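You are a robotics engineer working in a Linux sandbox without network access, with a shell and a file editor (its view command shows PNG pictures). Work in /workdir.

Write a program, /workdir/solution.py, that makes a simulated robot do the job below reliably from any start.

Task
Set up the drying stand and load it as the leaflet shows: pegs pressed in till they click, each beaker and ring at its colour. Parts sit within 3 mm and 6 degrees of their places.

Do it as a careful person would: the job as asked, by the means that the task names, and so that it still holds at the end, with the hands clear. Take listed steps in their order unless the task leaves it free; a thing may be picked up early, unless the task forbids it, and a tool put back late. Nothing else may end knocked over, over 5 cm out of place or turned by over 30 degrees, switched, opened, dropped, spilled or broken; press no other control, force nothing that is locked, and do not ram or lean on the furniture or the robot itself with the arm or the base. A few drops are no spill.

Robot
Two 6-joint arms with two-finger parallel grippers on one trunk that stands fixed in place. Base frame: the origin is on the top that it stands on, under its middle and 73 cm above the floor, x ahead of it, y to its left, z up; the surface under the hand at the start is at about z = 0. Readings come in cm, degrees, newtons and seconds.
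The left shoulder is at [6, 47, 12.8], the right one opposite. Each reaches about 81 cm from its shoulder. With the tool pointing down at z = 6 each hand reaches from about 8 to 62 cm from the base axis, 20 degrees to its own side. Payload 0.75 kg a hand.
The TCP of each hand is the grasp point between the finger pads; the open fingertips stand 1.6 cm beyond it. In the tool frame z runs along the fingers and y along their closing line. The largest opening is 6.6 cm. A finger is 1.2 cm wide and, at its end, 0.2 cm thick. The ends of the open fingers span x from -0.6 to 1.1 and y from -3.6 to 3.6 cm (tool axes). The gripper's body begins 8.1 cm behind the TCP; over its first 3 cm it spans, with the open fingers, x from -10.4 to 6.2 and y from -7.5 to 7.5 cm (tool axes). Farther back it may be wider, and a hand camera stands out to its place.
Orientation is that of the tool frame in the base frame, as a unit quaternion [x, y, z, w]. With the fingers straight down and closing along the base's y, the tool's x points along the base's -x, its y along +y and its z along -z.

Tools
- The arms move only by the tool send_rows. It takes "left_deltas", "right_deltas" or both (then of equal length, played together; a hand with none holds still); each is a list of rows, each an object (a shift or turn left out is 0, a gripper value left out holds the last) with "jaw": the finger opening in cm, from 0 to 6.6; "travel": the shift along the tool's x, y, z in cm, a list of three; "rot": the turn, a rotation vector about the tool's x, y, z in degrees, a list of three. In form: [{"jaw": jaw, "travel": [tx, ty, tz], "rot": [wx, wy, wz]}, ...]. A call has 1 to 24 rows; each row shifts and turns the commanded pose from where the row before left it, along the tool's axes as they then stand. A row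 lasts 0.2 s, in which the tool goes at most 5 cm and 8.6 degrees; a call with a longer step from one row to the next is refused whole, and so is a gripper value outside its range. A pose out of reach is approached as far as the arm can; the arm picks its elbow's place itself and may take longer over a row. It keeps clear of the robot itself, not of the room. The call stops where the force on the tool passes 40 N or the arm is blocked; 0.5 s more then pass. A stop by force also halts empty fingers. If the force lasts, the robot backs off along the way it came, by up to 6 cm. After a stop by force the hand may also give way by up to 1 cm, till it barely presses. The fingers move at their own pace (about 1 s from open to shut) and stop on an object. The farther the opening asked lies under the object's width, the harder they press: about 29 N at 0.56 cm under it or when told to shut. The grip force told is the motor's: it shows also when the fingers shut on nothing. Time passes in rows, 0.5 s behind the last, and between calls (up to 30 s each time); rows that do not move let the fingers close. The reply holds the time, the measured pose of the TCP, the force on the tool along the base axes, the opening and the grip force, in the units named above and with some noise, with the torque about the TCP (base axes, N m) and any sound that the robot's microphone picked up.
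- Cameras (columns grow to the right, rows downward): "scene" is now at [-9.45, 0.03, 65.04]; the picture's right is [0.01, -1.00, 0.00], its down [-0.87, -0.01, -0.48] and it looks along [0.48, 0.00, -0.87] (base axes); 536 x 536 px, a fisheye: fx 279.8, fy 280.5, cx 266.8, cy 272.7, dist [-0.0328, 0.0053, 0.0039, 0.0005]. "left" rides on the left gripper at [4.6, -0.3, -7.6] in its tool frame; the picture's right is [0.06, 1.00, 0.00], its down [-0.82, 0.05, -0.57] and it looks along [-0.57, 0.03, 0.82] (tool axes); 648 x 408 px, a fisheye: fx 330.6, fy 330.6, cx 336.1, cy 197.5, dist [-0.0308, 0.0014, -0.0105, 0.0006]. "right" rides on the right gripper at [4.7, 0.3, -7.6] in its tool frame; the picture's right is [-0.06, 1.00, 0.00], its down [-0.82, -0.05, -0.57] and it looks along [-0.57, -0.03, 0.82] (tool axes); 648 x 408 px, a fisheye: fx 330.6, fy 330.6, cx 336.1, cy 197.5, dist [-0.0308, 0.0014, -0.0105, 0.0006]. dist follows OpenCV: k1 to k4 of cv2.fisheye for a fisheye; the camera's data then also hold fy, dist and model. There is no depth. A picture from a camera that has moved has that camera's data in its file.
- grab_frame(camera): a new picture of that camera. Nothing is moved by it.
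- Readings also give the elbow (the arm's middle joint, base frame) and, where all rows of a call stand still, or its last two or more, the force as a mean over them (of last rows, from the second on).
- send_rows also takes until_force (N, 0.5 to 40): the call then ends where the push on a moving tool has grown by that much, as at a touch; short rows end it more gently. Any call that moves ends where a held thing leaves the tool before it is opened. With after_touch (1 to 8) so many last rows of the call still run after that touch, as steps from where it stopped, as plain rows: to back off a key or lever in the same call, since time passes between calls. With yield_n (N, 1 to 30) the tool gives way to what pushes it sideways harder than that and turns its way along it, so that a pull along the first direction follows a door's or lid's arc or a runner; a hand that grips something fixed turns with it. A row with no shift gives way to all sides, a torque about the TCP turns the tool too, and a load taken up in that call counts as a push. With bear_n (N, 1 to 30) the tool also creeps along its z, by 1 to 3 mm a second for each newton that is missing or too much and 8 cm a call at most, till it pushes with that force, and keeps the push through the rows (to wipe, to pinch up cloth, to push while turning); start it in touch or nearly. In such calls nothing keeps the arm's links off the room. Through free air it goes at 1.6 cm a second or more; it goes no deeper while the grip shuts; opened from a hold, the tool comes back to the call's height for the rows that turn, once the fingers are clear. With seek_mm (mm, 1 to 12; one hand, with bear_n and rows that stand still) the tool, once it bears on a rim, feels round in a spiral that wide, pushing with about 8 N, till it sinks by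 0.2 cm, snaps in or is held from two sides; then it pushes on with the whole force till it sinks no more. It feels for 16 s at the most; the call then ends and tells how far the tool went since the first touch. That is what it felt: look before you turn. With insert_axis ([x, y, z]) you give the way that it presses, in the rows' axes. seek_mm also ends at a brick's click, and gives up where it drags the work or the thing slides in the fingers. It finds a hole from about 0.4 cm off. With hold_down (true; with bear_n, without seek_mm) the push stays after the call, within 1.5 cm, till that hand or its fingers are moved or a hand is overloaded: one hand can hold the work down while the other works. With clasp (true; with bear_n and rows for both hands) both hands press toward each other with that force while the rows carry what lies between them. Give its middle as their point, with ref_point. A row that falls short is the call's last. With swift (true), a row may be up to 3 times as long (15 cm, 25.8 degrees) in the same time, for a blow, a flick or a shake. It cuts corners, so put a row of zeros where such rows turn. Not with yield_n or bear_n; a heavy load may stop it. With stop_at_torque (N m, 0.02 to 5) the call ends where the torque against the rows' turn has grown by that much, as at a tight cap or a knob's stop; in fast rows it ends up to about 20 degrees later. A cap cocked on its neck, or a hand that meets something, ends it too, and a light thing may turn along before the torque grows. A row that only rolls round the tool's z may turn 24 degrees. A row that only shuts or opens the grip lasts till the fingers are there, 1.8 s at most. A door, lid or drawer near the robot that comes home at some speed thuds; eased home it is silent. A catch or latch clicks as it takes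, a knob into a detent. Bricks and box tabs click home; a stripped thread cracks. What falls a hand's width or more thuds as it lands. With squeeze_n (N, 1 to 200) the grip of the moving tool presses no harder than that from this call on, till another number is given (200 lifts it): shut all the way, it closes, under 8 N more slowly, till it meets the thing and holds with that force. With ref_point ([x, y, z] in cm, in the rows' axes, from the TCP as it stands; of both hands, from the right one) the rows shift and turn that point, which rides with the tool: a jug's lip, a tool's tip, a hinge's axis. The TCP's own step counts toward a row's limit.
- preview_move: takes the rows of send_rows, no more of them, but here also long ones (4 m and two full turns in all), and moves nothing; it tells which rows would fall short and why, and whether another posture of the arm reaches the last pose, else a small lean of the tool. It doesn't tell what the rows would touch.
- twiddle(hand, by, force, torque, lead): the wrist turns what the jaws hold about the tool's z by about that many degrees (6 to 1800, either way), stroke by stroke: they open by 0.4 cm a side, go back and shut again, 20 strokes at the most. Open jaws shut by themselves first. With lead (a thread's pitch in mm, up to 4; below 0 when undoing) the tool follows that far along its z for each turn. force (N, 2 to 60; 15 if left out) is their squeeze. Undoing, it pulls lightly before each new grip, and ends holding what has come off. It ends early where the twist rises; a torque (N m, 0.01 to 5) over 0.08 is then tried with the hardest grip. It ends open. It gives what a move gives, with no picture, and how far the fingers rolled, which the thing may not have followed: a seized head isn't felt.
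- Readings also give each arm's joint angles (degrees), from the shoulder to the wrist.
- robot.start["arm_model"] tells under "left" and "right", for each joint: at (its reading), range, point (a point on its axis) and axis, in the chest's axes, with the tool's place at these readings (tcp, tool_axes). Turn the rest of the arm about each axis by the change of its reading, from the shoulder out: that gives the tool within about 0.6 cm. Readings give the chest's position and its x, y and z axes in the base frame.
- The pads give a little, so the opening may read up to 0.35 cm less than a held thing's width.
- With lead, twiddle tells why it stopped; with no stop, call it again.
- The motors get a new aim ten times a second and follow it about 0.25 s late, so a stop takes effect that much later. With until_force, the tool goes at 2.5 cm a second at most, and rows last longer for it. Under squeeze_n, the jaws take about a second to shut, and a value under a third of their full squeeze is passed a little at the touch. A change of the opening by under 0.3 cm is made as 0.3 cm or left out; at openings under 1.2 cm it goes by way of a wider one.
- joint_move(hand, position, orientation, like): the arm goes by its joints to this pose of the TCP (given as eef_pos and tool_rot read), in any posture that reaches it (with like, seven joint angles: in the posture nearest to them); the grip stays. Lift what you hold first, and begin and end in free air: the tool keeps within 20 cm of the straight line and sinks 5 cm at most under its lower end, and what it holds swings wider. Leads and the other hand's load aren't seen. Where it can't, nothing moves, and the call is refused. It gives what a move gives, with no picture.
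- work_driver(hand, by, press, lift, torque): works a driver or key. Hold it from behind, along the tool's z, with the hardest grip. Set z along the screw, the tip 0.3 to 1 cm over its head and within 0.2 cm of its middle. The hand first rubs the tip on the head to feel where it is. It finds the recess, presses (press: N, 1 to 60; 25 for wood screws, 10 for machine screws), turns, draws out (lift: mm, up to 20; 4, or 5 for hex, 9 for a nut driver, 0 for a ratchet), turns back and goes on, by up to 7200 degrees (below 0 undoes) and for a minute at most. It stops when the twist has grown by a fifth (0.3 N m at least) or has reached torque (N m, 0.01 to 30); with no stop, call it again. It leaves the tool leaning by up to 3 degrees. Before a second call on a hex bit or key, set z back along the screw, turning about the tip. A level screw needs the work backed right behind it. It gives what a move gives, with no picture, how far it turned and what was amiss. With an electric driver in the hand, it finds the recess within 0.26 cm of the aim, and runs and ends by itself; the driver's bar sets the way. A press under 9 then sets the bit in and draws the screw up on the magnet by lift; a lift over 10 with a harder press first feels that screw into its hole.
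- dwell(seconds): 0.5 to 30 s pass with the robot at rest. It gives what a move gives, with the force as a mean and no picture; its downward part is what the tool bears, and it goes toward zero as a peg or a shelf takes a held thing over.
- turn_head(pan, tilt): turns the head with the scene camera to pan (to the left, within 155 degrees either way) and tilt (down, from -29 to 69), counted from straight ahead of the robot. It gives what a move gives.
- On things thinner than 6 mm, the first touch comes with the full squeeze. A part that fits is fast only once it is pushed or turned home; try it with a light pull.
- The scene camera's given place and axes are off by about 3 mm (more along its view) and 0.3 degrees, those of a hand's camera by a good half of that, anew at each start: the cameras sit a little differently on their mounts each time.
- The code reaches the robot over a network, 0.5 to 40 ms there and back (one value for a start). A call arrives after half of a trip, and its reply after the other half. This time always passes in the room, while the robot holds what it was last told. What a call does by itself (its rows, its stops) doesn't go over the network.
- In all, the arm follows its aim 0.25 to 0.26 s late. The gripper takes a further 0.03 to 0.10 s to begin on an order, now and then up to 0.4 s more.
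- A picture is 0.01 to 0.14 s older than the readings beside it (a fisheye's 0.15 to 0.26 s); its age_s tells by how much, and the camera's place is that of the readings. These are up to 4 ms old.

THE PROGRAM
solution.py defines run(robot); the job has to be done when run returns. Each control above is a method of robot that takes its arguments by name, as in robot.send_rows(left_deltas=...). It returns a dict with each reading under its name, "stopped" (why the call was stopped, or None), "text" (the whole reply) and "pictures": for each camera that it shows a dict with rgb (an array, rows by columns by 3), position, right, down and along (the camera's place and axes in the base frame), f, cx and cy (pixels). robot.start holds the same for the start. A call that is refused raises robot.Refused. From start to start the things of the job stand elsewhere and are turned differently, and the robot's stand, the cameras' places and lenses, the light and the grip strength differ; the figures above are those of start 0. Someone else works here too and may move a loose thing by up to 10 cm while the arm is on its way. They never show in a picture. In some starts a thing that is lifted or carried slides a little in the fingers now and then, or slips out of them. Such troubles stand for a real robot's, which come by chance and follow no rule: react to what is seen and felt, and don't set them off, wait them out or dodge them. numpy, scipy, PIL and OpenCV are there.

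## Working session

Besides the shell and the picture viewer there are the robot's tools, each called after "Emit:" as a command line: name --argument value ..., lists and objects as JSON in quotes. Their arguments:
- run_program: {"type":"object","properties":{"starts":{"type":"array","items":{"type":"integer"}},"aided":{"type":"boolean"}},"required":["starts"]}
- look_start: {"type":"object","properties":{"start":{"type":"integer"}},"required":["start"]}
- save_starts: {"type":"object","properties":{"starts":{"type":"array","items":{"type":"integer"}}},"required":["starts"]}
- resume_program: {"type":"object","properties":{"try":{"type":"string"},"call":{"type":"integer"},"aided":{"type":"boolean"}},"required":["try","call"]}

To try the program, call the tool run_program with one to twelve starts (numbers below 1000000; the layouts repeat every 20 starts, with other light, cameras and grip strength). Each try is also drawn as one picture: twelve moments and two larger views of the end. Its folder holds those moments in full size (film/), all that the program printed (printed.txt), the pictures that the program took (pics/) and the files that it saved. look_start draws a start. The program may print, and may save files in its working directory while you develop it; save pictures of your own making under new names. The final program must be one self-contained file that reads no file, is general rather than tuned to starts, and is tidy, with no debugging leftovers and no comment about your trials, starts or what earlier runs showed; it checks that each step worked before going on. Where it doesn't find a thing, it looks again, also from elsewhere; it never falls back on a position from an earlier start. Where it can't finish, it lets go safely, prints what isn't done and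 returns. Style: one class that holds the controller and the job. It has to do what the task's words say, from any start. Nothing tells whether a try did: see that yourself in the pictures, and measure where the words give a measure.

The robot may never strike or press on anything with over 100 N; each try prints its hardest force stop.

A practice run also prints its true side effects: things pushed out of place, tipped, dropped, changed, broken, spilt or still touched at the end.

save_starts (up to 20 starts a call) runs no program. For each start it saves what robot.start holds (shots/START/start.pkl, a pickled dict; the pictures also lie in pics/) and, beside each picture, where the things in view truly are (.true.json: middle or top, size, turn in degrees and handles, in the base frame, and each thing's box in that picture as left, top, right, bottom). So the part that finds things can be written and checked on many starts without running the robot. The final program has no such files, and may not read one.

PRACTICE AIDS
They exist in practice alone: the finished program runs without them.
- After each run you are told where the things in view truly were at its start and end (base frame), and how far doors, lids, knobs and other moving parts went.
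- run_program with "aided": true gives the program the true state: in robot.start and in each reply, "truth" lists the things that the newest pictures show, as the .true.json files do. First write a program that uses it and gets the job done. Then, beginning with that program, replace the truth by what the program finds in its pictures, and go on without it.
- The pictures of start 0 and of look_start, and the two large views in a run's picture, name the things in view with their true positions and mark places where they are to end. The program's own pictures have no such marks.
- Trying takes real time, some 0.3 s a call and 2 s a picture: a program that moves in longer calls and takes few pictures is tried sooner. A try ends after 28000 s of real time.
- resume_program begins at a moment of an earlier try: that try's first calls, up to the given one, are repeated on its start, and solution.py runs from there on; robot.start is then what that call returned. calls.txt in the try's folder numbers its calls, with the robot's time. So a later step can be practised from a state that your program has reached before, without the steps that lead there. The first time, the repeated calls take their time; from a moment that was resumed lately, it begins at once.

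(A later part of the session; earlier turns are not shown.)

```bash
cd /workdir && sed -n 1,420p src/b_ctl.py
```

```text
class DryingStand:
    """Controller and job. A step that goes amiss raises RuntimeError, and is then tried anew."""

    def __init__(self, robot):
        self.robot, self.now = robot, robot.start
        self.arms = {hand: make_arm(robot.start['arm_model'][hand], robot.start['chest position']) for hand in HANDS}
        for hand, arm in self.arms.items():
            arm.command, arm.load = self.joints(hand), None
        self.gains = {camera: np.ones(3, np.float32) for camera in ('scene', *HANDS)}
        self.stand, self.peg_tray, self.beaker_tray = make_stand(), make_peg_tray(), make_beaker_tray()
        self.supports = [self.beaker_tray, self.peg_tray, self.stand]
        self.parts = [make_part(kind, 'white' if 'peg' in kind else colour) for kind, places in STEPS for colour in places]
        self.work = self.parts[0]

    # ------------------------------------------------------------ readings

    def joints(self, hand):
        """The joint readings, made finer with the reading of the tool's place."""
        arm = self.arms[hand]
        q = np.radians(self.now[f'{hand}_joint angles'])[arm.used]
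        tool, points, axes = chain(arm, q)
        J = jacobian(tool[:3, 3], points, axes)[:3]
        return q + J.T @ np.linalg.solve(J @ J.T + 10 * np.eye(3), self.now[f'{hand}_eef_pos'] - tool[:3, 3])

    def tool(self, hand):
        """The tool's true pose."""
        return true_chain(self.arms[hand], self.joints(hand))[0]

    def opening(self, hand):
        return self.now[f'{hand}_opening']

    def pressure(self, hand):
        """How hard the tool seems to press down; the joints' friction shows in this."""
        return self.now[f'{hand}_ft_force'][2]

    def holder(self, part):
        return next((hand for hand, arm in self.arms.items() if arm.load is part), None)

    def resting(self):
        """The parts that are in no hand and whose places are known."""
        return [part for part in self.parts if part.pose is not None and not self.holder(part)]

    def call(self, control, **arguments):
        """Uses a control, and notes when the peg at work is heard to snap into its hole or to pop out of it."""
        reply = control(**arguments)
        heard = reply['text'].partition('heard:')[2]
        if 'peg' in self.work.kind and heard:
            self.work.clicked = ('snap' in heard or 'click' in heard or self.work.clicked) and 'pop' not in heard
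        return reply

    # ------------------------------------------------------------ moving

    def send(self, hand, commands, jaw=None, pace=1.0, rest=2, steady=False):
        """Leads the joints' commands through a path."""
        arm, rows = self.arms[hand], []
        for command in commands:
            way = chain(arm, np.linspace(arm.command, command, 9))[0]
            moves = twist(np.linalg.inv(way[:-1]) @ way[1:]).reshape(8, 2, 3)
            count = int(8 * (np.linalg.norm(moves, axis=2).max(0) / [4.5, np.radians(8)]).max() / pace) + 1
            way = chain(arm, np.linspace(arm.command, command, count + 1))[0]
            rows += [{'travel': move[:3].tolist(), 'rot': np.degrees(move[3:]).tolist()}
                     for move in twist(np.linalg.inv(way[:-1]) @ way[1:])]
            arm.command = command
        rows += [{'travel': [0, 0, 0]} for _ in range(rest)]
        if jaw is not None:
            rows[0]['jaw'] = float(jaw)
        for first in range(0, len(rows), 24):
            self.now = self.call(self.robot.send_rows, **{f'{hand}_deltas': rows[first:first + 24]})
            if self.now['stopped']:
                break
        q = self.joints(hand)
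        if arm.load:
            arm.load.pose = self.tool(hand) @ arm.hold
        if self.now['stopped']:
            arm.command = q
            raise RuntimeError(self.now['stopped'])
        if not steady:
            arm.command = q + np.clip(arm.command - q, -PLAY, PLAY)

    def follow(self, hand, path, **options):
        """Moves the joints through a path, leading each by its play in the way that it goes."""
        q, commands = self.joints(hand), []
        lead = self.arms[hand].command - q
        for goal in path:
            lead = np.where(np.abs(goal - q) > PLAY / 2, np.sign(goal - q) * PLAY, lead)
            commands.append(goal + lead)
            q = goal
        self.send(hand, commands, **options)

    def glide(self, hand, goal, pace=0.4):
        """Takes the tool straight to a pose."""
        for _ in range(2):
            start = self.tool(hand)
            way = twist(np.linalg.inv(start) @ goal)
            shares = np.linspace(0, 1, int(np.linalg.norm(way[:3]) / 1.5) + 2)[1:, None]
            line = start @ pose(shares * way[:3], shares * way[3:])
            self.follow(hand, solve_joints(self.arms[hand], line, seed=self.joints(hand))[0], pace=pace)
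            print('   glide', (goal - self.tool(hand))[:3, 3] * 10, self.now[f'{hand}_ft_force'])  # dbg
            if apart(self.tool(hand), goal) < 0.7:
                return
        if apart(self.tool(hand), goal) > 1.5:
            self.send(hand, [self.joints(hand)])
            raise RuntimeError(f'something is in the way of the {hand} hand')

    def creep(self, hand, point, target, way=-UP):
        """Leads a point of the tool frame along a way to a target, in small steps that steer it onto that line.

        Going one way only keeps the joints' friction steady. Gives how far short and how far aside the point ends."""
        arm, last, push = self.arms[hand], np.inf, 0.0
        for _ in range(50):
            q = self.joints(hand)
            tool, points, axes = true_chain(arm, q)
            miss = target - carry(tool, point)[0]
            gap = miss @ way
            aside = np.linalg.norm(miss - gap * way)
            print('   creep %.1f' % (gap * 10), (miss - gap * way) * 10, self.now[f'{hand}_ft_force'], '%.1f' % push)  # dbg
            if gap < last - 0.1:
                last, push = gap, 0.0
            if gap < (0.15 if aside < 0.08 else 0.06) or push > CREEP_LIMIT:
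                break
            J = jacobian(target - miss, points, axes)
            ahead = min(np.clip(0.5 - 3 * aside, 0.1, 0.35), max(gap, 0.12))
            step = np.linalg.solve(J, np.r_[ahead * way + 0.7 * max(aside - 0.02, 0) * unit(miss - gap * way), 0, 0, 0])
            if abs(step[0]) > PLAY[0] / 4:
                step[0] += np.sign(step[0]) * max(PLAY[0] / 2 - np.sign(step[0]) * (arm.command[0] - q[0]), 0)
            self.send(hand, [arm.command + step], rest=0, steady=True)
            if self.pressure(hand) > FRICTION:
                push += ahead / np.sum((way @ J[:3]) ** 2 / STIFFNESS)
        return gap, aside

    def grip(self, hand, jaw, squeeze=200):
        self.now = self.call(self.robot.send_rows, **{f'{hand}_deltas': [{'jaw': jaw}]}, squeeze_n=squeeze)

    def clearance(self, points, ignore=None, skim=1.0):
        """How far each set of points stays from all that is there; heights over level tops count skim-fold."""
        x, y, z = np.moveaxis(points.astype(np.float32), -1, 0)
        posts = [[(-4, 0, 6, 100)], [(*carry(self.stand.pose, np.r_[CUP, 0])[0, :2], 1.2, SLAB_TOP + CUP_HEIGHT)]]
        posts += [columns(part) for part in self.resting() if part is not ignore]
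        gaps = np.minimum(skim * z, 50 + 0.4 * z - x)
        for px, py, radius, top in np.vstack(posts).astype(np.float32):
            gaps = np.minimum(gaps, np.maximum(np.hypot(x - px, y - py) - radius, z - top))
        low = z < 6
        for support in self.supports:
            for deck in support.decks:
                beside = deck_gap(support.pose, deck, points[low])
                gaps[low] = np.minimum(gaps[low], np.maximum(beside, skim * (z[low] - deck[:, 2].max())))
        return gaps.min(-1)

    def travel(self, hand, goal, jaw=None, margin=1.5):
        """Goes to the joint readings goal, no higher than it takes to pass over everything."""
        arm = self.arms[hand]
        shape = gripper_points(max(self.opening(hand), jaw or 0))[::2]
        if arm.load:
            shape = np.vstack([shape, carry(arm.hold, body_points(arm.load))])
        ends = np.array([self.joints(hand), goal])
        tools = true_chain(arm, ends)[0]
        lowest = carry(tools, shape)[..., 2].min(1)
        reaches = np.linalg.norm((tools[:, :3, 3] - arm.points[0])[:, :2], axis=1)
        for level in np.r_[np.arange(lowest.min(), 22, 1.5), 22]:
            tops = ends - np.outer(np.maximum(level - lowest, 0) / reaches, np.eye(6)[1])
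            gaps = self.clearance(carry(true_chain(arm, np.linspace(*tops, 20))[0], shape))
            if gaps.min() >= min(margin, gaps[0], gaps[-1]) - 0.05 and gaps.min() > 0.6:
                break
        self.follow(hand, [*tops, goal], jaw=jaw)

    def park(self, hand):
        goal = pose((24, 36 * np.sign(self.arms[hand].points[0, 1]), 27), (0, np.pi, 0))
        if apart(self.tool(hand), goal) > 5:
            self.travel(hand, solve_joints(self.arms[hand], goal)[0], margin=3)

    def make_room(self, hand):
        """Takes the other hand out of this one's way."""
        self.park(HANDS[1 - HANDS.index(hand)])

    # ------------------------------------------------------------ looking

    def look(self, camera):
        """Takes a picture; the view holds the camera's true pose and the pixels that it is blind at."""
        picture = self.call(self.robot.grab_frame, camera=camera)['pictures'][camera]
        axes = np.transpose([picture['right'], picture['down'], picture['along']])
        view = SimpleNamespace(camera=camera, image=picture['rgb'] * self.gains[camera], maps={},
                               pose=pose(picture['position'], Rotation.from_matrix(axes).as_rotvec()),
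                               focal=np.array([picture['f'], picture['fy']]), dist=np.array(picture['dist']),
                               centre=np.array([picture['cx'], picture['cy']]))
        blind = np.ones(view.image.shape[:2], np.uint8)
        cv2.circle(blind, view.centre.astype(int).tolist(), int(view.focal[0]), 0, -1)
        if camera in HANDS:
            view.read, view.q, view.tool = view.pose, self.joints(camera), self.tool(camera)
            view.pose = true_camera(self.arms[camera], view.q, view.read)
            for finger in finger_sections(self.opening(camera), FINGER[:, 0]):
                fill(blind, outline(view, carry(view.tool, finger.reshape(-1, 3)))[1], 1)
        view.blind = cv2.dilate(blind, np.ones((9, 9))) > 0
        return view

    def layers(self, view, thing):
        """What lies behind a thing in a view, as tones, and the pixels at which it would be hidden."""
        def distance(one):
            if self.holder(one):
                return -5
            return 500 if one.decks or one.pose is None else np.linalg.norm((one.pose - view.pose)[:2, 3])

        backdrop, front = (np.zeros(view.blind.shape, np.uint8) for _ in range(2))
        for other in sorted(self.supports + self.parts, key=distance, reverse=True):
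            fixed = other.done and 'peg' in other.kind
            if other is thing or other.pose is None or (fixed and thing is self.stand):
                continue
            threaded = fixed and thing.kind == 'ring' and thing.pose is not None and apart(other.pose, thing.pose) < 3
            paint(view, other, other.pose, front if threaded or distance(other) < distance(thing) - 1.5 else backdrop)
        return backdrop, view.blind | (cv2.dilate(front, np.ones((5, 5))) > 0)

    def measure(self, view, thing, spread, poses=None, count=3, reaches=(8, 5, 3, 2)):
        """The best fit of a thing to a view: from its known pose or, if poses are given, the likeliest of them."""
        backdrop, hidden = self.layers(view, thing)
        starts = [thing.pose] if poses is None else best_poses(view, thing, poses, hidden, count)
        fits = [fit_pose(view, thing, start, spread, backdrop, hidden, reaches) for start in starts]
        return max(fits, key=merit, default=NO_FIT)

    def balance(self, view):
        """Takes out a camera's colour cast, by the stand's grey."""
        tones = np.zeros(view.blind.shape, np.uint8)
        paint(view, self.stand, self.stand.pose, tones)
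        greys = view.image[(tones == TONES.index('stone')) & ~view.blind]
        change = np.divide(COLOURS['stone'], np.median(greys, 0)).astype(np.float32)
        self.gains[view.camera] = self.gains[view.camera] * change / change.mean()
        view.image, view.maps = view.image * change / change.mean(), {}

    def height_under(self, points):
        """Height of what things at these points would rest on."""
        heights = np.zeros(len(points))
        for support in self.supports:
            for deck in support.decks:
                heights = np.maximum(heights, deck[:, 2].max() * (deck_gap(support.pose, deck, points) < 0))
        return heights

    def shift(self, thing, T):
        """Gives a thing a new pose, and takes along what rests on it."""
        for part in self.resting() if thing.decks else ():
            if deck_gap(thing.pose, thing.decks[0], part.pose[:3, 3]) < 0:
                part.pose = T @ np.linalg.inv(thing.pose) @ part.pose
        thing.pose = T

    def sight(self, view, thing):
        """Measures a resting thing near where it is thought to be. Gives None if too little of it is in view."""
        spread = NEAR_LEVEL if thing.decks else LYING if lies(thing.pose) else STANDING
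        fit = self.measure(view, thing, spread)
        if fit.size < 20:
            return None
        if fit.share < 0.85:
            poses = None if thing.decks else pose_grid((0, 0, 0), 2.0, 0.15) @ thing.pose
            fit = better(fit, *(self.measure(view, thing, spread, poses, 2, reaches) for reaches in (WIDE[1:], NARROW)))
        print('   sight', thing.name, '%.2f' % fit.share, fit.count, twist(np.linalg.inv(thing.pose) @ fit.pose) * [10, 10, 10, 57, 57, 57])  # dbg
        if fit.share < 0.55:
            return False
        self.shift(thing, fit.pose)
        return True

    def search(self, view, thing, centre):
        """Seeks a thing all round a point; a part may stand or lie."""
        if thing.decks:
            poses = pose_grid(centre * [1, 1, 0], 13, 0.5, heading(thing.pose) + np.radians(np.arange(-45, 46, 3)))
            fit = self.measure(view, thing, ON_LEVEL, poses, 2, WIDE)
        else:
            fit, others = NO_FIT, [part.pose[:3, 3] for part in self.resting() if part.name == thing.name and part is not thing]
            for attitude, spread, step, yaws in ((np.eye(4), STANDING, 0.3, [0]), (lying(thing), LYING, 0.5, range(0, 360, 12))):
                poses = pose_grid(centre, 16, step, np.radians(yaws))
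                poses[:, 2, 3] = self.height_under(poses[:, :3, 3])
                for other in others:
                    poses = poses[np.linalg.norm((poses[:, :3, 3] - other)[:, :2], axis=1) > 2]
                fit = max(fit, self.measure(view, thing, spread, poses @ attitude, 5, WIDE[1:]), key=merit)
        print('   search', thing.name, '%.2f' % fit.share, fit.count, None if fit.pose is None else (fit.pose[:3, 3], lean(fit.pose)))  # dbg
        if fit.share < 0.65 or merit(fit) < 3.8:
            return False
        self.shift(thing, fit.pose)
        return True

    def check_hold(self, hand, view):
        """Measures how the part lies in the fingers, where it may have slid or turned."""
        arm = self.arms[hand]
        fit = self.measure(view, arm.load, IN_HAND)
        if fit.share < 0.8:
            slides = box(np.linspace(-1, 1, 9), [0], np.linspace(-1.5, 2.5, 17))[:, None]
            swings = pose(PAD + slides, np.outer(np.radians(np.arange(-40, 41, 4)), (0, 1, 0))).reshape(-1, 4, 4)
            poses = view.tool @ swings @ pose(-PAD) @ arm.hold
            fit = better(fit, self.measure(view, arm.load, IN_HAND, reaches=WIDE),
                         *(self.measure(view, arm.load, IN_HAND, poses, 3, reaches) for reaches in (WIDE[1:], NARROW)))
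        print('   hold', arm.load.name, '%.2f' % fit.share, fit.count, None if fit.pose is None else twist(np.linalg.inv(arm.load.pose) @ fit.pose) * [10, 10, 10, 57, 57, 57], self.opening(hand))  # dbg
        if fit.share > 0.5 and fit.count > 15:
            arm.load.pose, arm.hold = fit.pose, np.linalg.inv(view.tool) @ fit.pose

    def viewpoint(self, hand, target, distance, swing=0, tilt=0, margin=4.0):
        """Joint readings at which the hand camera sees a target well, as near the asked view as can be."""
        arm = self.arms[hand]
        swings, tilts, backs = (a.ravel() for a in np.meshgrid(np.arange(-120, 121, 15), np.arange(-10, 51, 10), (0, 3, 6)))
        bearing = np.arctan2(*(target - arm.points[0])[1::-1])
        goals = (pose(target, np.outer(bearing + np.radians(swings), UP)) @ leaning(tilts)
                 @ pose(np.outer(distance + backs, (0.26, 0, -0.966)) - CAMERA))
        q, reached = solve_joints(arm, goals)
        costs = np.abs(swings - swing) / 30 + np.abs(tilts - tilt) / 10 + backs / 3 + strain(arm, q, reached)
        for best in np.argsort(costs)[:np.isfinite(costs).sum()]:
            if self.clearance(carry(goals[best], gripper_points(FULL_OPENING))) > margin:
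                return q[best]
        return None

    def look_from_above(self, hand, target, swing=0, tilt=0):
        """A view of a place and all round it, or None if the hand can't get there."""
        goal = self.viewpoint(hand, target, 26 - tilt / 8, swing, tilt)
        if goal is None:
            return None
        self.make_room(hand)
        self.travel(hand, goal, jaw=None if self.arms[hand].load else FULL_OPENING, margin=3)
        return self.look(hand)

    def inspect(self, hand, target, swing=0, tilt=0, skip=None):
        """Measures anew all that can be seen from above a place, and seeks what has been moved."""
        view = self.look_from_above(hand, target, swing, tilt)
        for thing in self.supports + self.resting() if view else ():
            before = thing.pose
            if thing is skip or np.linalg.norm((before[:3, 3] - target)[:2]) > 20 or (thing.done and 'peg' in thing.kind):
                continue
            if self.sight(view, thing) is False:
                self.search(view, thing, before[:3, 3])
            thing.done = thing.done and self.misfit(thing) < 2.2
            if thing.done:
                thing.pose = before
        return view

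    def find(self, part):
        """Seeks a part that isn't where it was: from above its last place, then farther and farther from that."""
        last = part.pose[:3, 3] * [1, 1, 0]
        spots = box((14, 27, 40), np.arange(-39, 40, 13), [0])
        spots = spots[np.argsort(np.linalg.norm(spots - last, axis=1))]
        near = [(last, swing, tilt) for swing, tilt in ((0, 0), (0, 30), (70, 20), (-70, 20))]
        for spot, swing, tilt in near + [(spot, 0, 10) for spot in spots]:
            view = self.inspect(nearer_hand(spot), spot + 2 * UP, swing, tilt, skip=part)
            if view and (self.sight(view, part) or self.search(view, part, spot)):
                return
        part.pose = None

    # ------------------------------------------------------------ getting ready

    def spot(self, view, thing, poses, count, reaches):
        """Finds a thing in a scene view. Gives its pose, or None."""
        fit = self.measure(view, thing, ON_LEVEL, poses, count, reaches)
        print('  ', thing.name, '%.2f' % fit.share, fit.count, None if fit.pose is None else (fit.pose[:3, 3], np.degrees(heading(fit.pose))))  # dbg
        return fit.pose if fit.share > 0.5 else None

    def survey(self):
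        """Finds the stand, the trays and the parts with the scene camera."""
        coloured = [part for part in self.parts if part.kind in ('beaker', 'ring')]
        for pan, tilt in ((0, 58), (0, 66), (20, 58), (-20, 58)):
            self.now = self.robot.turn_head(pan=pan, tilt=tilt)
            view = self.look('scene')
            for thing in self.supports + self.parts:
                thing.pose = None
            for support in (self.stand, self.peg_tray):
                poses = np.vstack([pose_grid((30, y, 0), 20, 1.0, np.radians(np.arange(0, 360, 5))) for y in (-26, 0, 26)])
                support.pose = self.spot(view, support, poses, 1, (4, 2, 2))
                if self.stand.pose is not None:
                    self.balance(view)
            for part in coloured:
                part.pose = self.spot(view, part, pose_grid((32, 0, 0.7), 48, 0.4), 6, (3, 2))
            if all(thing.pose is not None for thing in (self.stand, self.peg_tray, *coloured)):
                break
        else:
            raise RuntimeError('the stand and its parts are not all to be seen')
        for part, socket in zip([part for part in self.parts if part.pose is None], SOCKETS):
            part.pose = self.peg_tray.pose @ pose(socket)
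        places = np.array([part.pose[:3, 3] for part in coloured]) * [1, 1, 0]
        long_way = np.linalg.svd(places - places.mean(0))[2][0]
        self.beaker_tray.pose = pose(places.mean(0), np.arctan2(long_way[1], long_way[0]) * UP)
        fit = self.measure(view, self.beaker_tray, ON_LEVEL, reaches=(4, 2, 2))
        if fit.share > 0.5:
            self.beaker_tray.pose = fit.pose

    def study_stand(self, hand):
        """Looks at the empty stand from several sides, and learns from that how the arm truly stands."""
        arm, sightings, misfits = self.arms[hand], [], []
        for along, distance, swing, tilt in CALIBRATION_VIEWS:
            margin = 5 if len(sightings) < 2 else 3
            goal = self.viewpoint(hand, carry(self.stand.pose, np.array([along, 0, SLAB_TOP]))[0], distance, swing, tilt, margin)
            if goal is None:
                continue
            self.travel(hand, goal, margin=margin)
            view = self.look(hand)
            poses = pose_grid(self.stand.pose[:3, 3], 9, 0.5, heading(self.stand.pose) + np.radians(np.arange(-20, 21, 2.5)))
            fit = self.measure(view, self.stand, (2, 2, 2, 0.1, 0.1, 0.1), poses, 1, WIDE)
            print(hand, 'calib %.2f' % fit.share, fit.count, None if fit.pose is None else twist(np.linalg.inv(self.stand.pose) @ fit.pose) * [10, 10, 10, 57, 57, 57])  # dbg
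            if fit.share < 0.65 or fit.count < 80:
                continue
            if len(sightings) >= 2 and apart(fit.pose, self.stand.pose) > 2:
                return False
            sightings.append(SimpleNamespace(q=view.q, read=view.read, information=fit.information,
                                             stand=np.linalg.inv(view.pose) @ fit.pose))
            misfits = calibrate(arm, sightings, self.stand.pose)
            view.pose = true_camera(arm, view.q, view.read)
            self.balance(view)
        print(misfits, arm.errors / ERROR_SPREAD)  # dbg
        return np.sum(np.less(misfits, 6)) >= 5

    def calibrate_arm(self, hand):
        """Studies the stand till that has gone well while the stand stayed where it was."""
        for _ in range(4):
            self.make_room(hand)
            studied = self.study_stand(hand)
            self.park(hand)
            fit = self.measure(self.look('scene'), self.stand, ON_LEVEL, reaches=(4, 2, 2))
            print('   stand again %.2f' % fit.share, fit.count, twist(np.linalg.inv(self.stand.pose) @ fit.pose) * [10, 10, 10, 57, 57, 57])  # dbg
            if studied and fit.share > 0.65 and apart(fit.pose, self.stand.pose) < 0.3:
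                return
            self.arms[hand].errors = np.zeros(len(ERROR_SPREAD))
            self.survey()
        raise RuntimeError(f'the {hand} arm could not be calibrated')

    # ------------------------------------------------------------ planning

    def stances(self, hand, part, grasp, seat, holds):
        """For each way to hold a part, the best tool pose that has it at a seat, and the cost of that pose."""
        arm = self.arms[hand]
```

```bash
cd /workdir && sed -n 420,745p src/b_ctl.py; cat src/z_dev.py; cat exp_r.py exp_full.py build.sh
```

```text
        arm = self.arms[hand]
        spins = pose(turn=np.outer(np.radians(np.arange(0, 360, 10)), UP))
        tools = seat @ spins @ np.linalg.inv(holds)[:, None]
        costs = 0
        for goals in (raised(tools, grasp.entry + 2), tools @ pose(RETREAT), tools):
            q, reached = solve_joints(arm, goals)
            costs = costs + (strain(arm, q, reached) + np.maximum(1 - q[..., 2] / np.radians(55), 0) * 2) * 0.67
        costs += np.abs(q[..., 3]) + 0.2 * np.abs(q[..., 5])
        able = np.isfinite(costs)
        if able.any():
            shape = gripper_points(grasp.opening)
            shape = np.vstack([shape, shape[::3] + RETREAT / 2, shape[1::3] + RETREAT])
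            room = self.clearance(carry(tools[able], shape), ignore=part, skim=5)
            least = 0.1 if self.holder(part) else grasp.room
            costs[able] += np.where(room > least, 4 * np.maximum(1.5 - room, 0) ** 2, np.inf)
        best = np.arange(len(holds)), costs.argmin(1)
        return tools[best], costs[best]

    def plan(self, part, start, seat):
        """The best hand and tool pose to take a part with at one pose so as to bring it to another."""
        grasp, plans = grasp_for(part.kind, lies(start)), [SimpleNamespace(cost=np.inf)]
        holds = np.linalg.inv(pose(grasp.height * UP) @ leaning(np.array(grasp.tilts)) @ pose(-PAD - grasp.depth * UP))
        for hand in HANDS:
            tools, costs = self.stances(hand, part, grasp, start, holds)
            able = np.isfinite(costs)
            if able.any():
                costs[able] += self.stances(hand, part, grasp, seat, holds[able])[1]
                costs += np.abs(np.abs(grasp.tilts) - grasp.tilts[0]) / 20
                plans += [SimpleNamespace(hand=hand, grasp=grasp, tool=tool, cost=cost) for tool, cost in zip(tools, costs)]
        return min(plans, key=lambda plan: plan.cost)

    def free_spots(self, part, near):
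        """Upright poses on the bare table with room all round, the nearest to a point first."""
        spots = box(np.arange(12, 45, 3), np.arange(-30, 31, 3), [0])
        spots = spots[self.clearance(spots[:, None] + 0.3 * UP, ignore=part, skim=100) > 5.5]
        return pose(spots[np.argsort(np.linalg.norm(spots - near, axis=1))])

    def route(self, part):
        """The plan for a part's next move, and the pose to set it down at, unless that move takes it to its seat.

        A lying peg is first stood in the brush cup. Other stopovers, on the table, let a part change hands or turn."""
        end, stopover, fallen = self.seat(part), None, lies(part.pose)
        if fallen and 'peg' in part.kind:
            end = stopover = self.stand.pose @ pose((*CUP, SLAB_TOP + CUP_HEIGHT))
        plan = self.plan(part, part.pose, end)
        routes = [(plan.cost, plan, stopover)]
        if plan.cost > 6:
            free = self.free_spots(part, np.array([22, 0, 0]))[:16:2]
            spots = list(free) if part.kind in ('beaker', 'ring') else []
            if fallen:
                spots += [spot @ pose(turn=yaw * UP) @ lying(part) for spot in free[::3] for yaw in np.radians(range(0, 360, 45))]
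            for spot in spots:
                plan = self.plan(part, part.pose, spot)
                if plan.cost + 3 < routes[0][0]:
                    routes.append((plan.cost + 3 + self.plan(part, spot, end).cost, plan, spot))
            print('   routes', np.sort([route[0] for route in routes])[:5], routes[0][0])  # dbg
        return min(routes, key=lambda route: route[0])[1:]

    # ------------------------------------------------------------ handling

    def seat(self, part):
        return self.stand.pose @ part.place

    def misfit(self, part):
        """How far a part is from its seat, as a share of what it is to be kept within."""
        miss = np.linalg.inv(self.seat(part)) @ part.pose
        return max(np.hypot(*miss[:2, 3]) / part.grasp.slack, abs(miss[2, 3]) / 0.45, lean(miss) / 3.5)

    def accept(self, part, leeway):
        """Counts a part as done if it sits in its place. A peg is from then on a piece of the stand."""
        part.done = not self.holder(part) and self.misfit(part) < leeway and (part.clicked or 'peg' not in part.kind)
        if part.done and 'peg' in part.kind:
            part.pose = self.seat(part)
            self.stand.pieces += [(tone, carry(part.place, points)) for tone, points in part.pieces if tone != PLAIN]
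        return part.done

    def pick(self, part, plan):
        """Grips a part as planned."""
        hand, arm, grasp = plan.hand, self.arms[plan.hand], plan.grasp
        part.grasp = grasp
        print('PICK', part.name, plan.hand, '%.0f' % (180 - lean(np.linalg.inv(part.pose) @ plan.tool)), '%.1f' % plan.cost)  # dbg
        self.make_room(hand)
        before = part.pose
        self.travel(hand, solve_joints(arm, plan.tool @ pose(RETREAT))[0], jaw=grasp.opening)
        if not self.sight(self.look(hand), part):
            self.find(part)
            raise RuntimeError(f'the {part.name} was not where it had been')
        if apart(part.pose, before) > 1:
            raise RuntimeError(f'the {part.name} has shifted')
        tool, point = part.pose @ np.linalg.inv(before) @ plan.tool, PAD + UP
        self.glide(hand, tool @ pose(-UP))
        if self.creep(hand, point, carry(tool, point)[0], tool[:3, 2])[0] > 0.4:
            raise RuntimeError(f'the fingers met something beside the {part.name}')
        self.grip(hand, 0, grasp.squeeze)
        print('   gripped', self.opening(hand), self.now[f'{hand}_finger_force'])  # dbg
        if abs(self.opening(hand) - grasp.width) > 0.55:
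            raise RuntimeError(f'the fingers missed the {part.name}')
        arm.load, arm.hold, arm.floor = part, np.linalg.inv(self.tool(hand)) @ part.pose, part.pose[2, 3]

    def aim(self, hand, seat):
        """The tool pose that has the held part at a seat, with the least turn."""
        arm = self.arms[hand]
        spin = np.linalg.inv(seat) @ self.tool(hand) @ arm.hold
        return seat @ pose(turn=heading(spin) * UP) @ np.linalg.inv(arm.hold)

    def carry_over(self, hand, seat):
        """Lifts the held part and brings it over a seat."""
        arm = self.arms[hand]
        part, height = arm.load, arm.load.grasp.entry + 2
        rise = arm.floor + height - part.pose[2, 3]
        if rise > 0.5:
            self.glide(hand, raised(self.tool(hand), rise), 0.3)
        self.check_hold(hand, self.look(hand))
        tools, costs = self.stances(hand, part, part.grasp, seat, arm.hold[None])
        if not np.isfinite(costs[0]):
            self.set_aside(hand)
            raise RuntimeError(f'the {part.name} lay badly in the fingers')
        self.travel(hand, solve_joints(arm, raised(tools[0], height))[0])
        arm.floor = seat[2, 3]

    def line_up(self, hand):
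        """Measures the held part and the stand in one picture. Gives the part's seat."""
        part, before, view = self.arms[hand].load, self.stand.pose, self.look(hand)
        self.check_hold(hand, view)
        if self.sight(view, self.stand) is False and not self.search(view, self.stand, before[:3, 3]):
            self.inspect(hand, before[:3, 3] + 8 * UP)
            raise RuntimeError('the stand was not where it had been')
        if apart(self.stand.pose @ part.place, before @ part.place) > 1:
            raise RuntimeError('the stand has shifted')
        return self.seat(part)

    def lower(self, hand, seat, height):
        """Lowers the held part to a height over a seat. Gives how far short and how far aside it ends."""
        arm = self.arms[hand]
        foot = arm.load.profile[0, 1] * UP
        return self.creep(hand, carry(arm.hold, foot)[0], carry(raised(seat, height), foot)[0])

    def report(self, label, hand, look=True):  # dbg
        arm = self.arms[hand]  # dbg
        part, seat = arm.load, self.seat(arm.load)  # dbg
        print('  ', label, 'read', twist(np.linalg.inv(seat) @ part.pose)[:3] * 10, 'lean', (np.linalg.inv(seat) @ part.pose)[:2, 2] * 57, 'e', np.degrees(arm.command - self.joints(hand)), self.now[f'{hand}_ft_force'])  # dbg
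        if look:  # dbg
            view = self.look(hand)  # dbg
            fit, stand = self.measure(view, part, IN_HAND), self.measure(view, self.stand, NEAR_LEVEL)  # dbg
            seen = np.linalg.inv(stand.pose @ part.place) @ fit.pose  # dbg
            print('  ', label, 'SEEN %.2f' % fit.share, seen[:3, 3] * 10, 'lean', seen[:2, 2] * 57, 'slip', twist(np.linalg.inv(part.pose) @ fit.pose) * [10, 10, 10, 57, 57, 57])  # dbg

    def press(self, hand):
        """Pushes the held peg down, harder and harder till it has clicked, and steers it upright meanwhile.

        For the push, each joint is led by just what it yields under it, so that the peg isn't forced sideways."""
        arm, part = self.arms[hand], self.arms[hand].load
        goal, point, ending = self.aim(hand, self.seat(part)), carry(arm.hold, part.grasp.height * UP)[0], 0
        for _ in range(26):
            tool, points, axes = true_chain(arm, self.joints(hand))
            miss = np.r_[(carry(goal, point) - carry(tool, point))[0, :2], 0, twist(goal @ np.linalg.inv(tool))[3:]]
            hard = self.pressure(hand) > PRESS_LIMIT
            ending += bool(ending or hard or part.clicked)
            print('   press', miss * [10, 10, 10, 57, 57, 57], 'z %.1f' % ((part.pose - self.seat(part))[2, 3] * 10), self.now[f'{hand}_ft_force'])  # dbg
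            if ending > 8 or (ending > 1 and np.linalg.norm(miss * [1, 1, 1, 2, 2, 0]) < 0.1):
                break
            J = jacobian(carry(tool, point)[0], points, axes)
            push = PRESS_STEP * (ending <= 1 and not hard)
            self.send(hand, [arm.command + np.linalg.solve(J, 0.6 * miss) - push * J[2] / STIFFNESS], steady=True)
        self.send(hand, [self.joints(hand)])

    def release(self, hand):
        """Opens the fingers and draws back to where the hand camera sees what they held."""
        arm = self.arms[hand]
        self.grip(hand, arm.load.grasp.opening)
        arm.load = None
        self.glide(hand, self.tool(hand) @ pose(RETREAT))

    def insert(self, hand):
        """Brings the held part over its place on the stand and lowers it there; a peg till its pin is in the hole."""
        part = self.arms[hand].load
        self.carry_over(hand, self.seat(part))
        seat = self.line_up(hand)
        self.glide(hand, raised(self.aim(hand, seat), part.grasp.entry + 1), 0.3)
        if part.kind in ('beaker', 'ring'):
            self.glide(hand, raised(self.aim(hand, seat), 2), 0.3)
        else:
            self.lower(hand, seat, part.grasp.entry + 0.35)
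        seat = self.line_up(hand)
        for retries in (2, 1, 0):
            gap, aside = self.lower(hand, seat, 0.6 if 'peg' in part.kind else 0.1)
            if aside < 0.6 * part.grasp.slack or not retries or part.kind not in ('beaker', 'ring'):
                break
            self.glide(hand, raised(self.aim(hand, seat), 2), 0.3)
        if gap > 0.25:
            raise RuntimeError(f'the {part.name} did not go into its place')

    def put(self, hand):
        """Puts the held part into its place, lets go and measures where it sits."""
        part = self.arms[hand].load
        if 'peg' not in part.kind or apart(part.pose, self.seat(part)) > 0.85:
            self.insert(hand)
        self.report('before', hand, DEBUG_LOOK)  # dbg
        if 'peg' in part.kind:
            self.press(hand)
        self.release(hand)
        view = self.look(hand)
        self.sight(view, self.stand)
        if part.clicked:
            part.pose = self.seat(part)
        seen = self.sight(view, part)
        print('   PLACED', part.name, seen, part.clicked, twist(np.linalg.inv(self.seat(part)) @ part.pose)[:3] * 10, 'lean %.1f' % lean(part.pose))  # dbg
        if not seen and not part.clicked:
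            self.find(part)

    def set_down(self, hand, spot):
        """Sets the held part down at a stopover."""
        self.carry_over(hand, spot)
        self.check_hold(hand, self.look(hand))
        self.glide(hand, raised(self.aim(hand, spot), 2.5), 0.3)
        self.lower(hand, spot, 0.1)
        self.release(hand)

    def set_aside(self, hand):
        """Lays the held part down on a free spot, whichever way it lies in the fingers."""
        part = self.arms[hand].load
        for spot in self.free_spots(part, part.pose[:3, 3] * [1, 1, 0]):
            tool = self.tool(hand)
            points = np.vstack([carry(part.pose, body_points(part)), carry(tool, gripper_points(part.grasp.opening))])
            tool = pose(spot[:3, 3] - np.r_[part.pose[:2, 3], points[:, 2].min() - 0.2]) @ tool
            q, reached = solve_joints(self.arms[hand], raised(tool, 3))
            if reached and self.clearance(carry(tool, gripper_points(part.grasp.opening)), skim=5) > 0.5:
                self.travel(hand, q)
                self.glide(hand, tool)
                break
        self.release(hand)

    def recover(self):
        """After a setback: frees the hands, and seeks a part that has slipped out of one."""
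        for hand, arm in self.arms.items():
            part = arm.load
            if part:
                self.send(hand, [], rest=5)
                if self.opening(hand) < part.grasp.width - 0.8:
                    arm.load = None
                    self.find(part)
            elif self.clearance(carry(self.tool(hand), gripper_points(self.opening(hand)))) < 0.8:
                self.grip(hand, min(self.opening(hand) + 2.5, FULL_OPENING))
                self.glide(hand, self.tool(hand) @ pose(RETREAT))

    # ------------------------------------------------------------ the job

    def advance(self, part):
        """Takes a part one move nearer to its place."""
        if not self.holder(part):
            plan, part.stopover = self.route(part)
            if not np.isfinite(plan.cost):
                self.find(part)
                raise RuntimeError(f'no hand can take the {part.name} as it lies')
            self.pick(part, plan)
        if part.stopover is None:
            self.put(self.holder(part))
        else:
            self.set_down(self.holder(part), part.stopover)

    def bring(self, part):
        """Works at a part till it sits in its place; the margin on what the task allows shrinks with each attempt."""
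        self.work = part
        for attempt in range(14):
            try:
                self.recover()
                if part.pose is None:
                    break
                if self.accept(part, 1 + attempt / 35):
                    return
                self.advance(part)
            except (RuntimeError, self.robot.Refused) as setback:
                print(f'Setback: {setback}')
        raise RuntimeError(f'the {part.name} could not be brought to its place')

    def load(self, kind, places):
        """Brings the parts of a kind to their places, the one farthest from their tray first."""
        parts = [part for part in self.parts if part.kind == kind]
        places = {colour: pose((x, y, SLAB_TOP + PEG_LIFT * ('peg' in kind))) for colour, (x, y) in places.items()}
        middle = np.mean([part.pose[:3, 3] for part in parts], 0)
        self.inspect(nearer_hand(middle), middle + 2 * UP)
        for colour in sorted(places, key=lambda colour: -apart(self.stand.pose @ places[colour], parts[0].pose)):
            fitting = [part for part in parts if part.place is None and part.name in (kind, f'{colour} {kind}')]
            if len(fitting) > 1:
                fitting.sort(key=lambda part: self.plan(part, part.pose, self.stand.pose @ places[colour]).cost)
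            fitting[0].place = places[colour]
            self.bring(fitting[0])

    def review(self):
        """Looks over the loaded stand, and puts right what has left its place."""
        for _ in range(3):
            middle = self.stand.pose[:3, 3]
            self.inspect(nearer_hand(middle), middle + 4 * UP)
            astray = [part for part in self.parts if not part.done]
            for part in self.parts:  # dbg
                print('   REVIEW', part.name, twist(np.linalg.inv(self.seat(part)) @ part.pose)[:3] * 10, 'lean %.1f' % lean(part.pose))  # dbg
            if not astray:
                break
            for part in astray:
                self.bring(part)

    def stand_clear(self):
        """Lays down what is still held, and takes both hands away."""
        for hand, arm in self.arms.items():
            try:
                if arm.load and not arm.load.clicked:
                    self.set_aside(hand)
                elif arm.load:
                    self.release(hand)
                self.park(hand)
            except (RuntimeError, self.robot.Refused) as setback:
                print(f'The {hand} hand could not stand clear: {setback}')

    def run(self):
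        try:
            self.survey()
            for hand in HANDS:
                self.calibrate_arm(hand)
            for kind, places in STEPS:
                self.load(kind, places)
            self.review()
        except (RuntimeError, self.robot.Refused) as reason:
            print(f'Giving up: {reason}')
        self.stand_clear()
        undone = [part.name for part in self.parts if not part.done]
        print(f'Not in its place: {", ".join(undone)}' if undone else 'The drying stand is set up and loaded.')


class Logged:
    def __init__(s, robot):
        import pickle
        s._r = robot; s.start = robot.start; s.Refused = robot.Refused
        s._f = open('log.pkl', 'wb'); s._n = 0; s.truth = robot.start.get('truth')
        s._put('start', {}, robot.start)
    def _put(s, name, kw, r):
        import pickle
        d = {k: v for k, v in r.items() if k != 'pictures'}
        d['pictures'] = {c: {k: v for k, v in p.items() if k != 'rgb'} for c, p in r.get('pictures', {}).items()}
        pickle.dump((s._n, name, kw, d), s._f); s._f.flush()
    def __getattr__(s, name):
        f = getattr(s._r, name)
        def call(**kw):
            r = f(**kw); s._n += 1
            s._put(name, kw, r)
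            if r.get('truth'): s.truth = r['truth']
            if name == 'grab_frame': print(f'[{s._n} {kw["camera"]}]')
            else:
                extra = [l for l in r['text'].split('\n') if not l.startswith(('time', 'left', 'right', 'chest', 'head', 'stops so far'))]
                if extra or r['stopped']: print(f'[{s._n}]', r['stopped'], extra)
            return r
        return call


def _instrument(job, robot):
    import pickle
    out = open('fits.pkl', 'wb'); plain = job.measure
    def measure(view, thing, *a, **k):
        fit = plain(view, thing, *a, **k)
        state = {i: (None if t.pose is None else t.pose.copy()) for i, t in enumerate(job.supports + job.parts)}
        index = [i for i, t in enumerate(job.supports + job.parts) if t is thing][0]
        loads = {h: [i for i, t in enumerate(job.supports + job.parts) if t is arm.load] for h, arm in job.arms.items()}
        pickle.dump(dict(call=view.call, view={k_: v for k_, v in vars(view).items() if k_ not in ('image', 'maps', 'blind')}, blind=np.packbits(view.blind),
                         gains=job.gains[view.camera], index=index, state=state, loads=loads, fit=vars(fit), spread=a[0] if a else None), out); out.flush()
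        return fit
    job.measure = measure; plain_look = job.look
    def look(camera):
        view = plain_look(camera); view.call = robot._n
        return view
    job.look = look
    for name in ('advance', 'put'):
        def wrap(*a, _f=getattr(job, name), **k):
            _save(job, robot)
            return _f(*a, **k)
        setattr(job, name, wrap)


def _save(job, robot):
    import pickle
    state = {k: v for k, v in vars(job).items() if k not in ('robot', 'now') and not callable(v)}
    pickle.dump(state, open(f'state_{robot._n}.pkl', 'wb'))
    print('   (state', robot._n, ')')


def _restore(job, path):
    import pickle
    vars(job).update(pickle.load(open(path, 'rb')))


def run(robot):
    np.set_printoptions(precision=2, suppress=True, linewidth=190)
    import builtins, time
    dbg = open('dbg.txt', 'w')
    def both(*a, **k):
        builtins.print(*a, **k, file=dbg, flush=True)
        if str(a[0]).startswith(('Setback', 'Giving', 'Not in', 'The ')): builtins.print(*a)
    globals()['print'] = both
    robot = Logged(robot)
    job = DryingStand(robot)
    _instrument(job, robot)
    began = time.time()
    EXPERIMENT(job, robot)
    print('The try took %.0f s, cpu %.0f s' % (time.time() - began, time.process_time()))


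DEBUG_LOOK = True


def EXPERIMENT(job, robot):
    _restore(job, '/workdir/runs/008_start3/state_23.pkl')
    part = [p for p in job.parts if p.place is not None][0]
    job.bring(part)
    job.park('right')


def EXPERIMENT(job, robot):
    job.run()
#!/bin/bash
# build.sh final | build.sh dev [experiment file]
cd /workdir
if [ "$1" = final ]; then cat src/[a-y]_*.py src/zz_run.py | python3 strip.py > solution.py; else cat src/[a-y]_*.py src/z_dev.py ${2:-exp_full.py} > solution.py; fi
python3 -m py_compile solution.py && wc -l solution.py
```

```bash
cd /workdir && python3 score.py 014; ls runs | tail -12; cat edit.py
```

```text
runs/014_start41
   pink beaker              [1.33 1.02] z [2.0, 9.8] tilt 0 call 723
   pink beaker ring         [1.31 1.21] z [2.0, 3.6] tilt 0 call 723
   yellow beaker            [0.93 1.71] z [2.0, 9.8] tilt 0 call 723
   yellow beaker ring       [1.08 3.3 ] z [2.0, 3.6] tilt 0 call 723
   blue beaker              [-1.32  4.77] z [2.0, 9.8] tilt 0 call 723
   blue beaker ring         [-0.11  3.38] z [2.0, 3.6] tilt 0 call 723
   small green brush        [-4.07  0.43] z [5.8, 18.0] tilt 1 call 723
   pink long drying peg     [0.54 0.41] z [0.9, 8.8] tilt 0 call 723
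   yellow long drying peg   [0.14 1.1 ] z [0.9, 8.8] tilt 0 call 723
   blue long drying peg     [0.36 1.  ] z [0.9, 8.8] tilt 0 call 723
   pink short drying peg    [0.52 0.59] z [0.9, 6.4] tilt 0 call 723
   yellow short drying peg  [0.73 0.49] z [0.9, 6.4] tilt 0 call 723
   blue short drying peg    [0.34 1.19] z [0.9, 6.4] tilt 0 call 723
runs/014_start44
   pink beaker              [ 0.84 -0.38] z [2.0, 9.8] tilt 0 call 578
   pink beaker ring         [-0.07  0.16] z [2.0, 3.6] tilt 0 call 578
   yellow beaker            [0.3  0.94] z [2.0, 9.8] tilt 0 call 578
   yellow beaker ring       [-0.26  0.12] z [2.0, 3.6] tilt 0 call 578
   blue beaker              [ 0.44 -0.48] z [2.0, 9.8] tilt 0 call 578
   blue beaker ring         [0.91 0.41] z [2.0, 3.6] tilt 0 call 578
   small green brush        [0.72 0.66] z [2.0, 14.2] tilt 0 call 578
   pink long drying peg     [-0.02  0.13] z [0.9, 8.8] tilt 0 call 578
   yellow long drying peg   [-0.22  0.09] z [0.9, 8.8] tilt 0 call 578
   blue long drying peg     [ 0.44 -0.48] z [0.9, 8.8] tilt 0 call 578
   pink short drying peg    [-0.07  0.16] z [0.9, 6.4] tilt 0 call 578
   yellow short drying peg  [-0.26  0.12] z [0.9, 6.4] tilt 0 call 578
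   blue short drying peg    [ 0.4  -0.45] z [0.9, 6.4] tilt 0 call 578
runs/014_start45
   pink beaker              [-0.33 -1.13] z [2.0, 9.8] tilt 0 call 566
   pink beaker ring         [-0.48  0.51] z [2.0, 3.6] tilt 0 call 566
   yellow beaker            [-0.8  -0.02] z [2.0, 9.8] tilt 0 call 566
   yellow beaker ring       [-1.16 -0.37] z [2.0, 3.6] tilt 0 call 566
   blue beaker              [-0.49 -1.01] z [2.0, 9.8] tilt 0 call 566
   blue beaker ring         [0.46 1.53] z [2.0, 3.6] tilt 0 call 566
   small green brush        [0.45 2.12] z [2.0, 14.2] tilt 0 call 566
   pink long drying peg     [-0.33 -1.13] z [0.9, 8.8] tilt 0 call 566
   blue long drying peg     [-0.38 -0.01] z [1.0, 8.9] tilt 0 call 566
   yellow long drying peg   [-0.8  -0.02] z [0.9, 8.9] tilt 0 call 566
   pink short drying peg    [-0.59 -0.49] z [0.9, 6.4] tilt 0 call 566
   yellow short drying peg  [-0.17 -0.48] z [0.9, 6.4] tilt 0 call 566
   blue short drying peg    [0.36 0.53] z [0.9, 6.5] tilt 1 call 566
runs/014_start47
   pink beaker              [-1.27  0.37] z [2.0, 9.8] tilt 0 call 506
   pink beaker ring         [-1.11  0.37] z [2.0, 3.6] tilt 0 call 506
   yellow beaker            [-0.07  0.94] z [2.0, 9.8] tilt 0 call 506
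   yellow beaker ring       [0.08 0.94] z [2.0, 3.6] tilt 0 call 506
   blue beaker              [0.93 0.12] z [2.0, 9.8] tilt 0 call 506
   blue beaker ring         [-0.31  0.31] z [2.0, 3.6] tilt 0 call 506
   small green brush        [0.5  0.76] z [2.0, 14.2] tilt 0 call 506
   blue long drying peg     [0.33 0.91] z [0.9, 8.8] tilt 0 call 506
   yellow long drying peg   [0.53 0.14] z [0.9, 8.8] tilt 0 call 506
   pink long drying peg     [0.13 0.17] z [0.9, 8.8] tilt 0 call 506
   blue short drying peg    [0.48 0.91] z [0.9, 6.4] tilt 0 call 506
   yellow short drying peg  [0.69 0.14] z [0.9, 6.4] tilt 0 call 506
   pink short drying peg    [ 0.89 -0.63] z [0.9, 6.4] tilt 0 call 506
runs/014_start48
   pink beaker              [-0.65 -0.49] z [2.0, 9.8] tilt 0 call 543
   pink beaker ring         [-0.44 -0.84] z [2.0, 3.6] tilt 0 call 543
   yellow beaker            [ 0.   -0.66] z [2.0, 9.8] tilt 0 call 543
   yellow beaker ring       [-0.75 -1.26] z [2.0, 3.6] tilt 0 call 543
   blue beaker              [-0.57 -0.12] z [2.0, 9.8] tilt 0 call 543
   blue beaker ring         [-0.35 -0.46] z [2.0, 3.6] tilt 0 call 543
   small green brush        [0.49 1.1 ] z [2.0, 14.2] tilt 0 call 543
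   blue long drying peg     [-0.57 -0.12] z [0.9, 8.8] tilt 0 call 543
   yellow long drying peg   [ 0.   -0.66] z [0.9, 8.8] tilt 0 call 543
   pink long drying peg     [-0.65 -0.49] z [0.9, 8.8] tilt 0 call 543
   blue short drying peg    [-0.35 -0.46] z [0.9, 6.4] tilt 0 call 543
   yellow short drying peg  [-0.04 -0.04] z [0.9, 6.4] tilt 0 call 543
   pink short drying peg    [-0.44 -0.84] z [0.9, 6.4] tilt 0 call 543
runs/014_start49
   pink beaker              [ 0.64 -1.62] z [2.0, 9.8] tilt 0 call 604
   pink beaker ring         [-0.38 -1.95] z [2.0, 3.6] tilt 0 call 604
   yellow beaker            [-0.42 -0.45] z [2.0, 9.8] tilt 0 call 604
   yellow beaker ring       [ 0.51 -0.3 ] z [2.0, 3.6] tilt 0 call 604
   blue beaker              [-0.26 -0.02] z [2.0, 9.8] tilt 0 call 604
   blue beaker ring         [-0.3  -0.11] z [2.0, 3.6] tilt 0 call 604
   small green brush        [-120.07  -17.53] z [19.9, 31.3] tilt 35 call 604
   pink long drying peg     [-0.57 -0.89] z [0.9, 8.8] tilt 0 call 604
   yellow long drying peg   [-0.42 -0.45] z [0.9, 8.8] tilt 0 call 604
   blue long drying peg     [-0.26 -0.02] z [0.9, 8.8] tilt 0 call 604
   pink short drying peg    [ 0.35 -0.74] z [0.9, 6.4] tilt 0 call 604
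   yellow short drying peg  [ 0.51 -0.3 ] z [0.9, 6.4] tilt 1 call 604
   blue short drying peg    [-0.3  -0.11] z [0.9, 6.5] tilt 2 call 604
runs/014_start51
   pink beaker              [ 0.64 -0.76] z [2.0, 9.8] tilt 0 call 506
   pink beaker ring         [-0.12  0.51] z [2.0, 3.6] tilt 0 call 506
   yellow beaker            [0.75 0.35] z [2.0, 9.8] tilt 0 call 506
   yellow beaker ring       [0.82 0.48] z [2.0, 3.6] tilt 0 call 506
   blue beaker              [-0.44 -0.36] z [2.0, 9.8] tilt 0 call 506
   blue beaker ring         [0.77 0.6 ] z [2.0, 3.6] tilt 0 call 506
   small green brush        [1.14 1.16] z [2.0, 14.2] tilt 0 call 506
   blue long drying peg     [-0.28  0.62] z [0.9, 8.8] tilt 0 call 506
   pink long drying peg     [-0.35 -0.6 ] z [0.9, 8.8] tilt 0 call 506
   yellow long drying peg   [ 0.59 -0.64] z [1.0, 8.9] tilt 1 call 506
   pink short drying peg    [ 0.55 -1.62] z [0.9, 6.4] tilt 0 call 506
   yellow short drying peg  [ 0.66 -0.51] z [0.9, 6.4] tilt 0 call 506
   blue short drying peg    [0.77 0.6 ] z [0.9, 6.5] tilt 1 call 506
runs/014_start53
   pink beaker              [0.08 0.84] z [2.0, 9.8] tilt 0 call 792
   pink beaker ring         [-1.22  0.01] z [2.0, 3.6] tilt 0 call 792
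   yellow beaker            [-0.65  0.05] z [2.0, 9.8] tilt 0 call 792
   yellow beaker ring       [ 1.21 -0.87] z [2.0, 3.6] tilt 0 call 792
   blue beaker              [-0.78 -2.03] z [2.0, 9.8] tilt 0 call 792
   blue beaker ring         [-1.74 -1.91] z [2.0, 3.6] tilt 0 call 792
   small green brush        [ -7.58 -91.49] z [-0.6, 4.8] tilt 102 call 792
   blue long drying peg     [-0.1  -0.15] z [0.9, 8.8] tilt 0 call 792
   pink long drying peg     [-0.26 -0.1 ] z [0.9, 8.8] tilt 0 call 792
   yellow long drying peg   [ 0.29 -0.3 ] z [0.9, 8.8] tilt 0 call 792
   pink short drying peg    [-0.28 -0.33] z [0.9, 6.4] tilt 0 call 792
   yellow short drying peg  [ 0.27 -0.52] z [0.9, 6.4] tilt 0 call 792
   blue short drying peg    [-0.12 -0.38] z [0.9, 6.4] tilt 0 call 792
013_start22
013_start26
013_start30
013_start36
014_start41
014_start44
014_start45
014_start47
014_start48
014_start49
014_start51
014_start53
"""source editing helpers"""
import re
class Src:
    def __init__(s,name): s.p='/workdir/src/'+name; s.s=open(s.p).read()
    def __enter__(s): return s
    def __exit__(s,t,*a):
        if t is None: open(s.p,'w').write(s.s)
    def rep(s,a,b,n=1):
        assert s.s.count(a)>=1 and (n==0 or s.s.count(a)==n),(s.s.count(a),a); s.s=s.s.replace(a,b)
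    def span(s,name):
        m=re.search(r'^    def %s\(self.*?(?=\n    def |\n    # -----|\Z)'%name,s.s,re.S|re.M) or re.search(r'^def %s\(.*?(?=\n\ndef |\n\n# -----|\Z)'%name,s.s,re.S|re.M)
        assert m,name; return m
    def method(s,name,new):
        m=s.span(name); s.s=s.s[:m.start()]+new.strip('\n')+'\n'+s.s[m.end():] if new else s.s[:m.start()]+s.s[m.end()+1:]
    def after(s,name,new):
        m=s.span(name); s.s=s.s[:m.end()]+('\n' if new.strip('\n').startswith(' ') else '\n\n')+new.strip('\n')+'\n'+s.s[m.end():]
```

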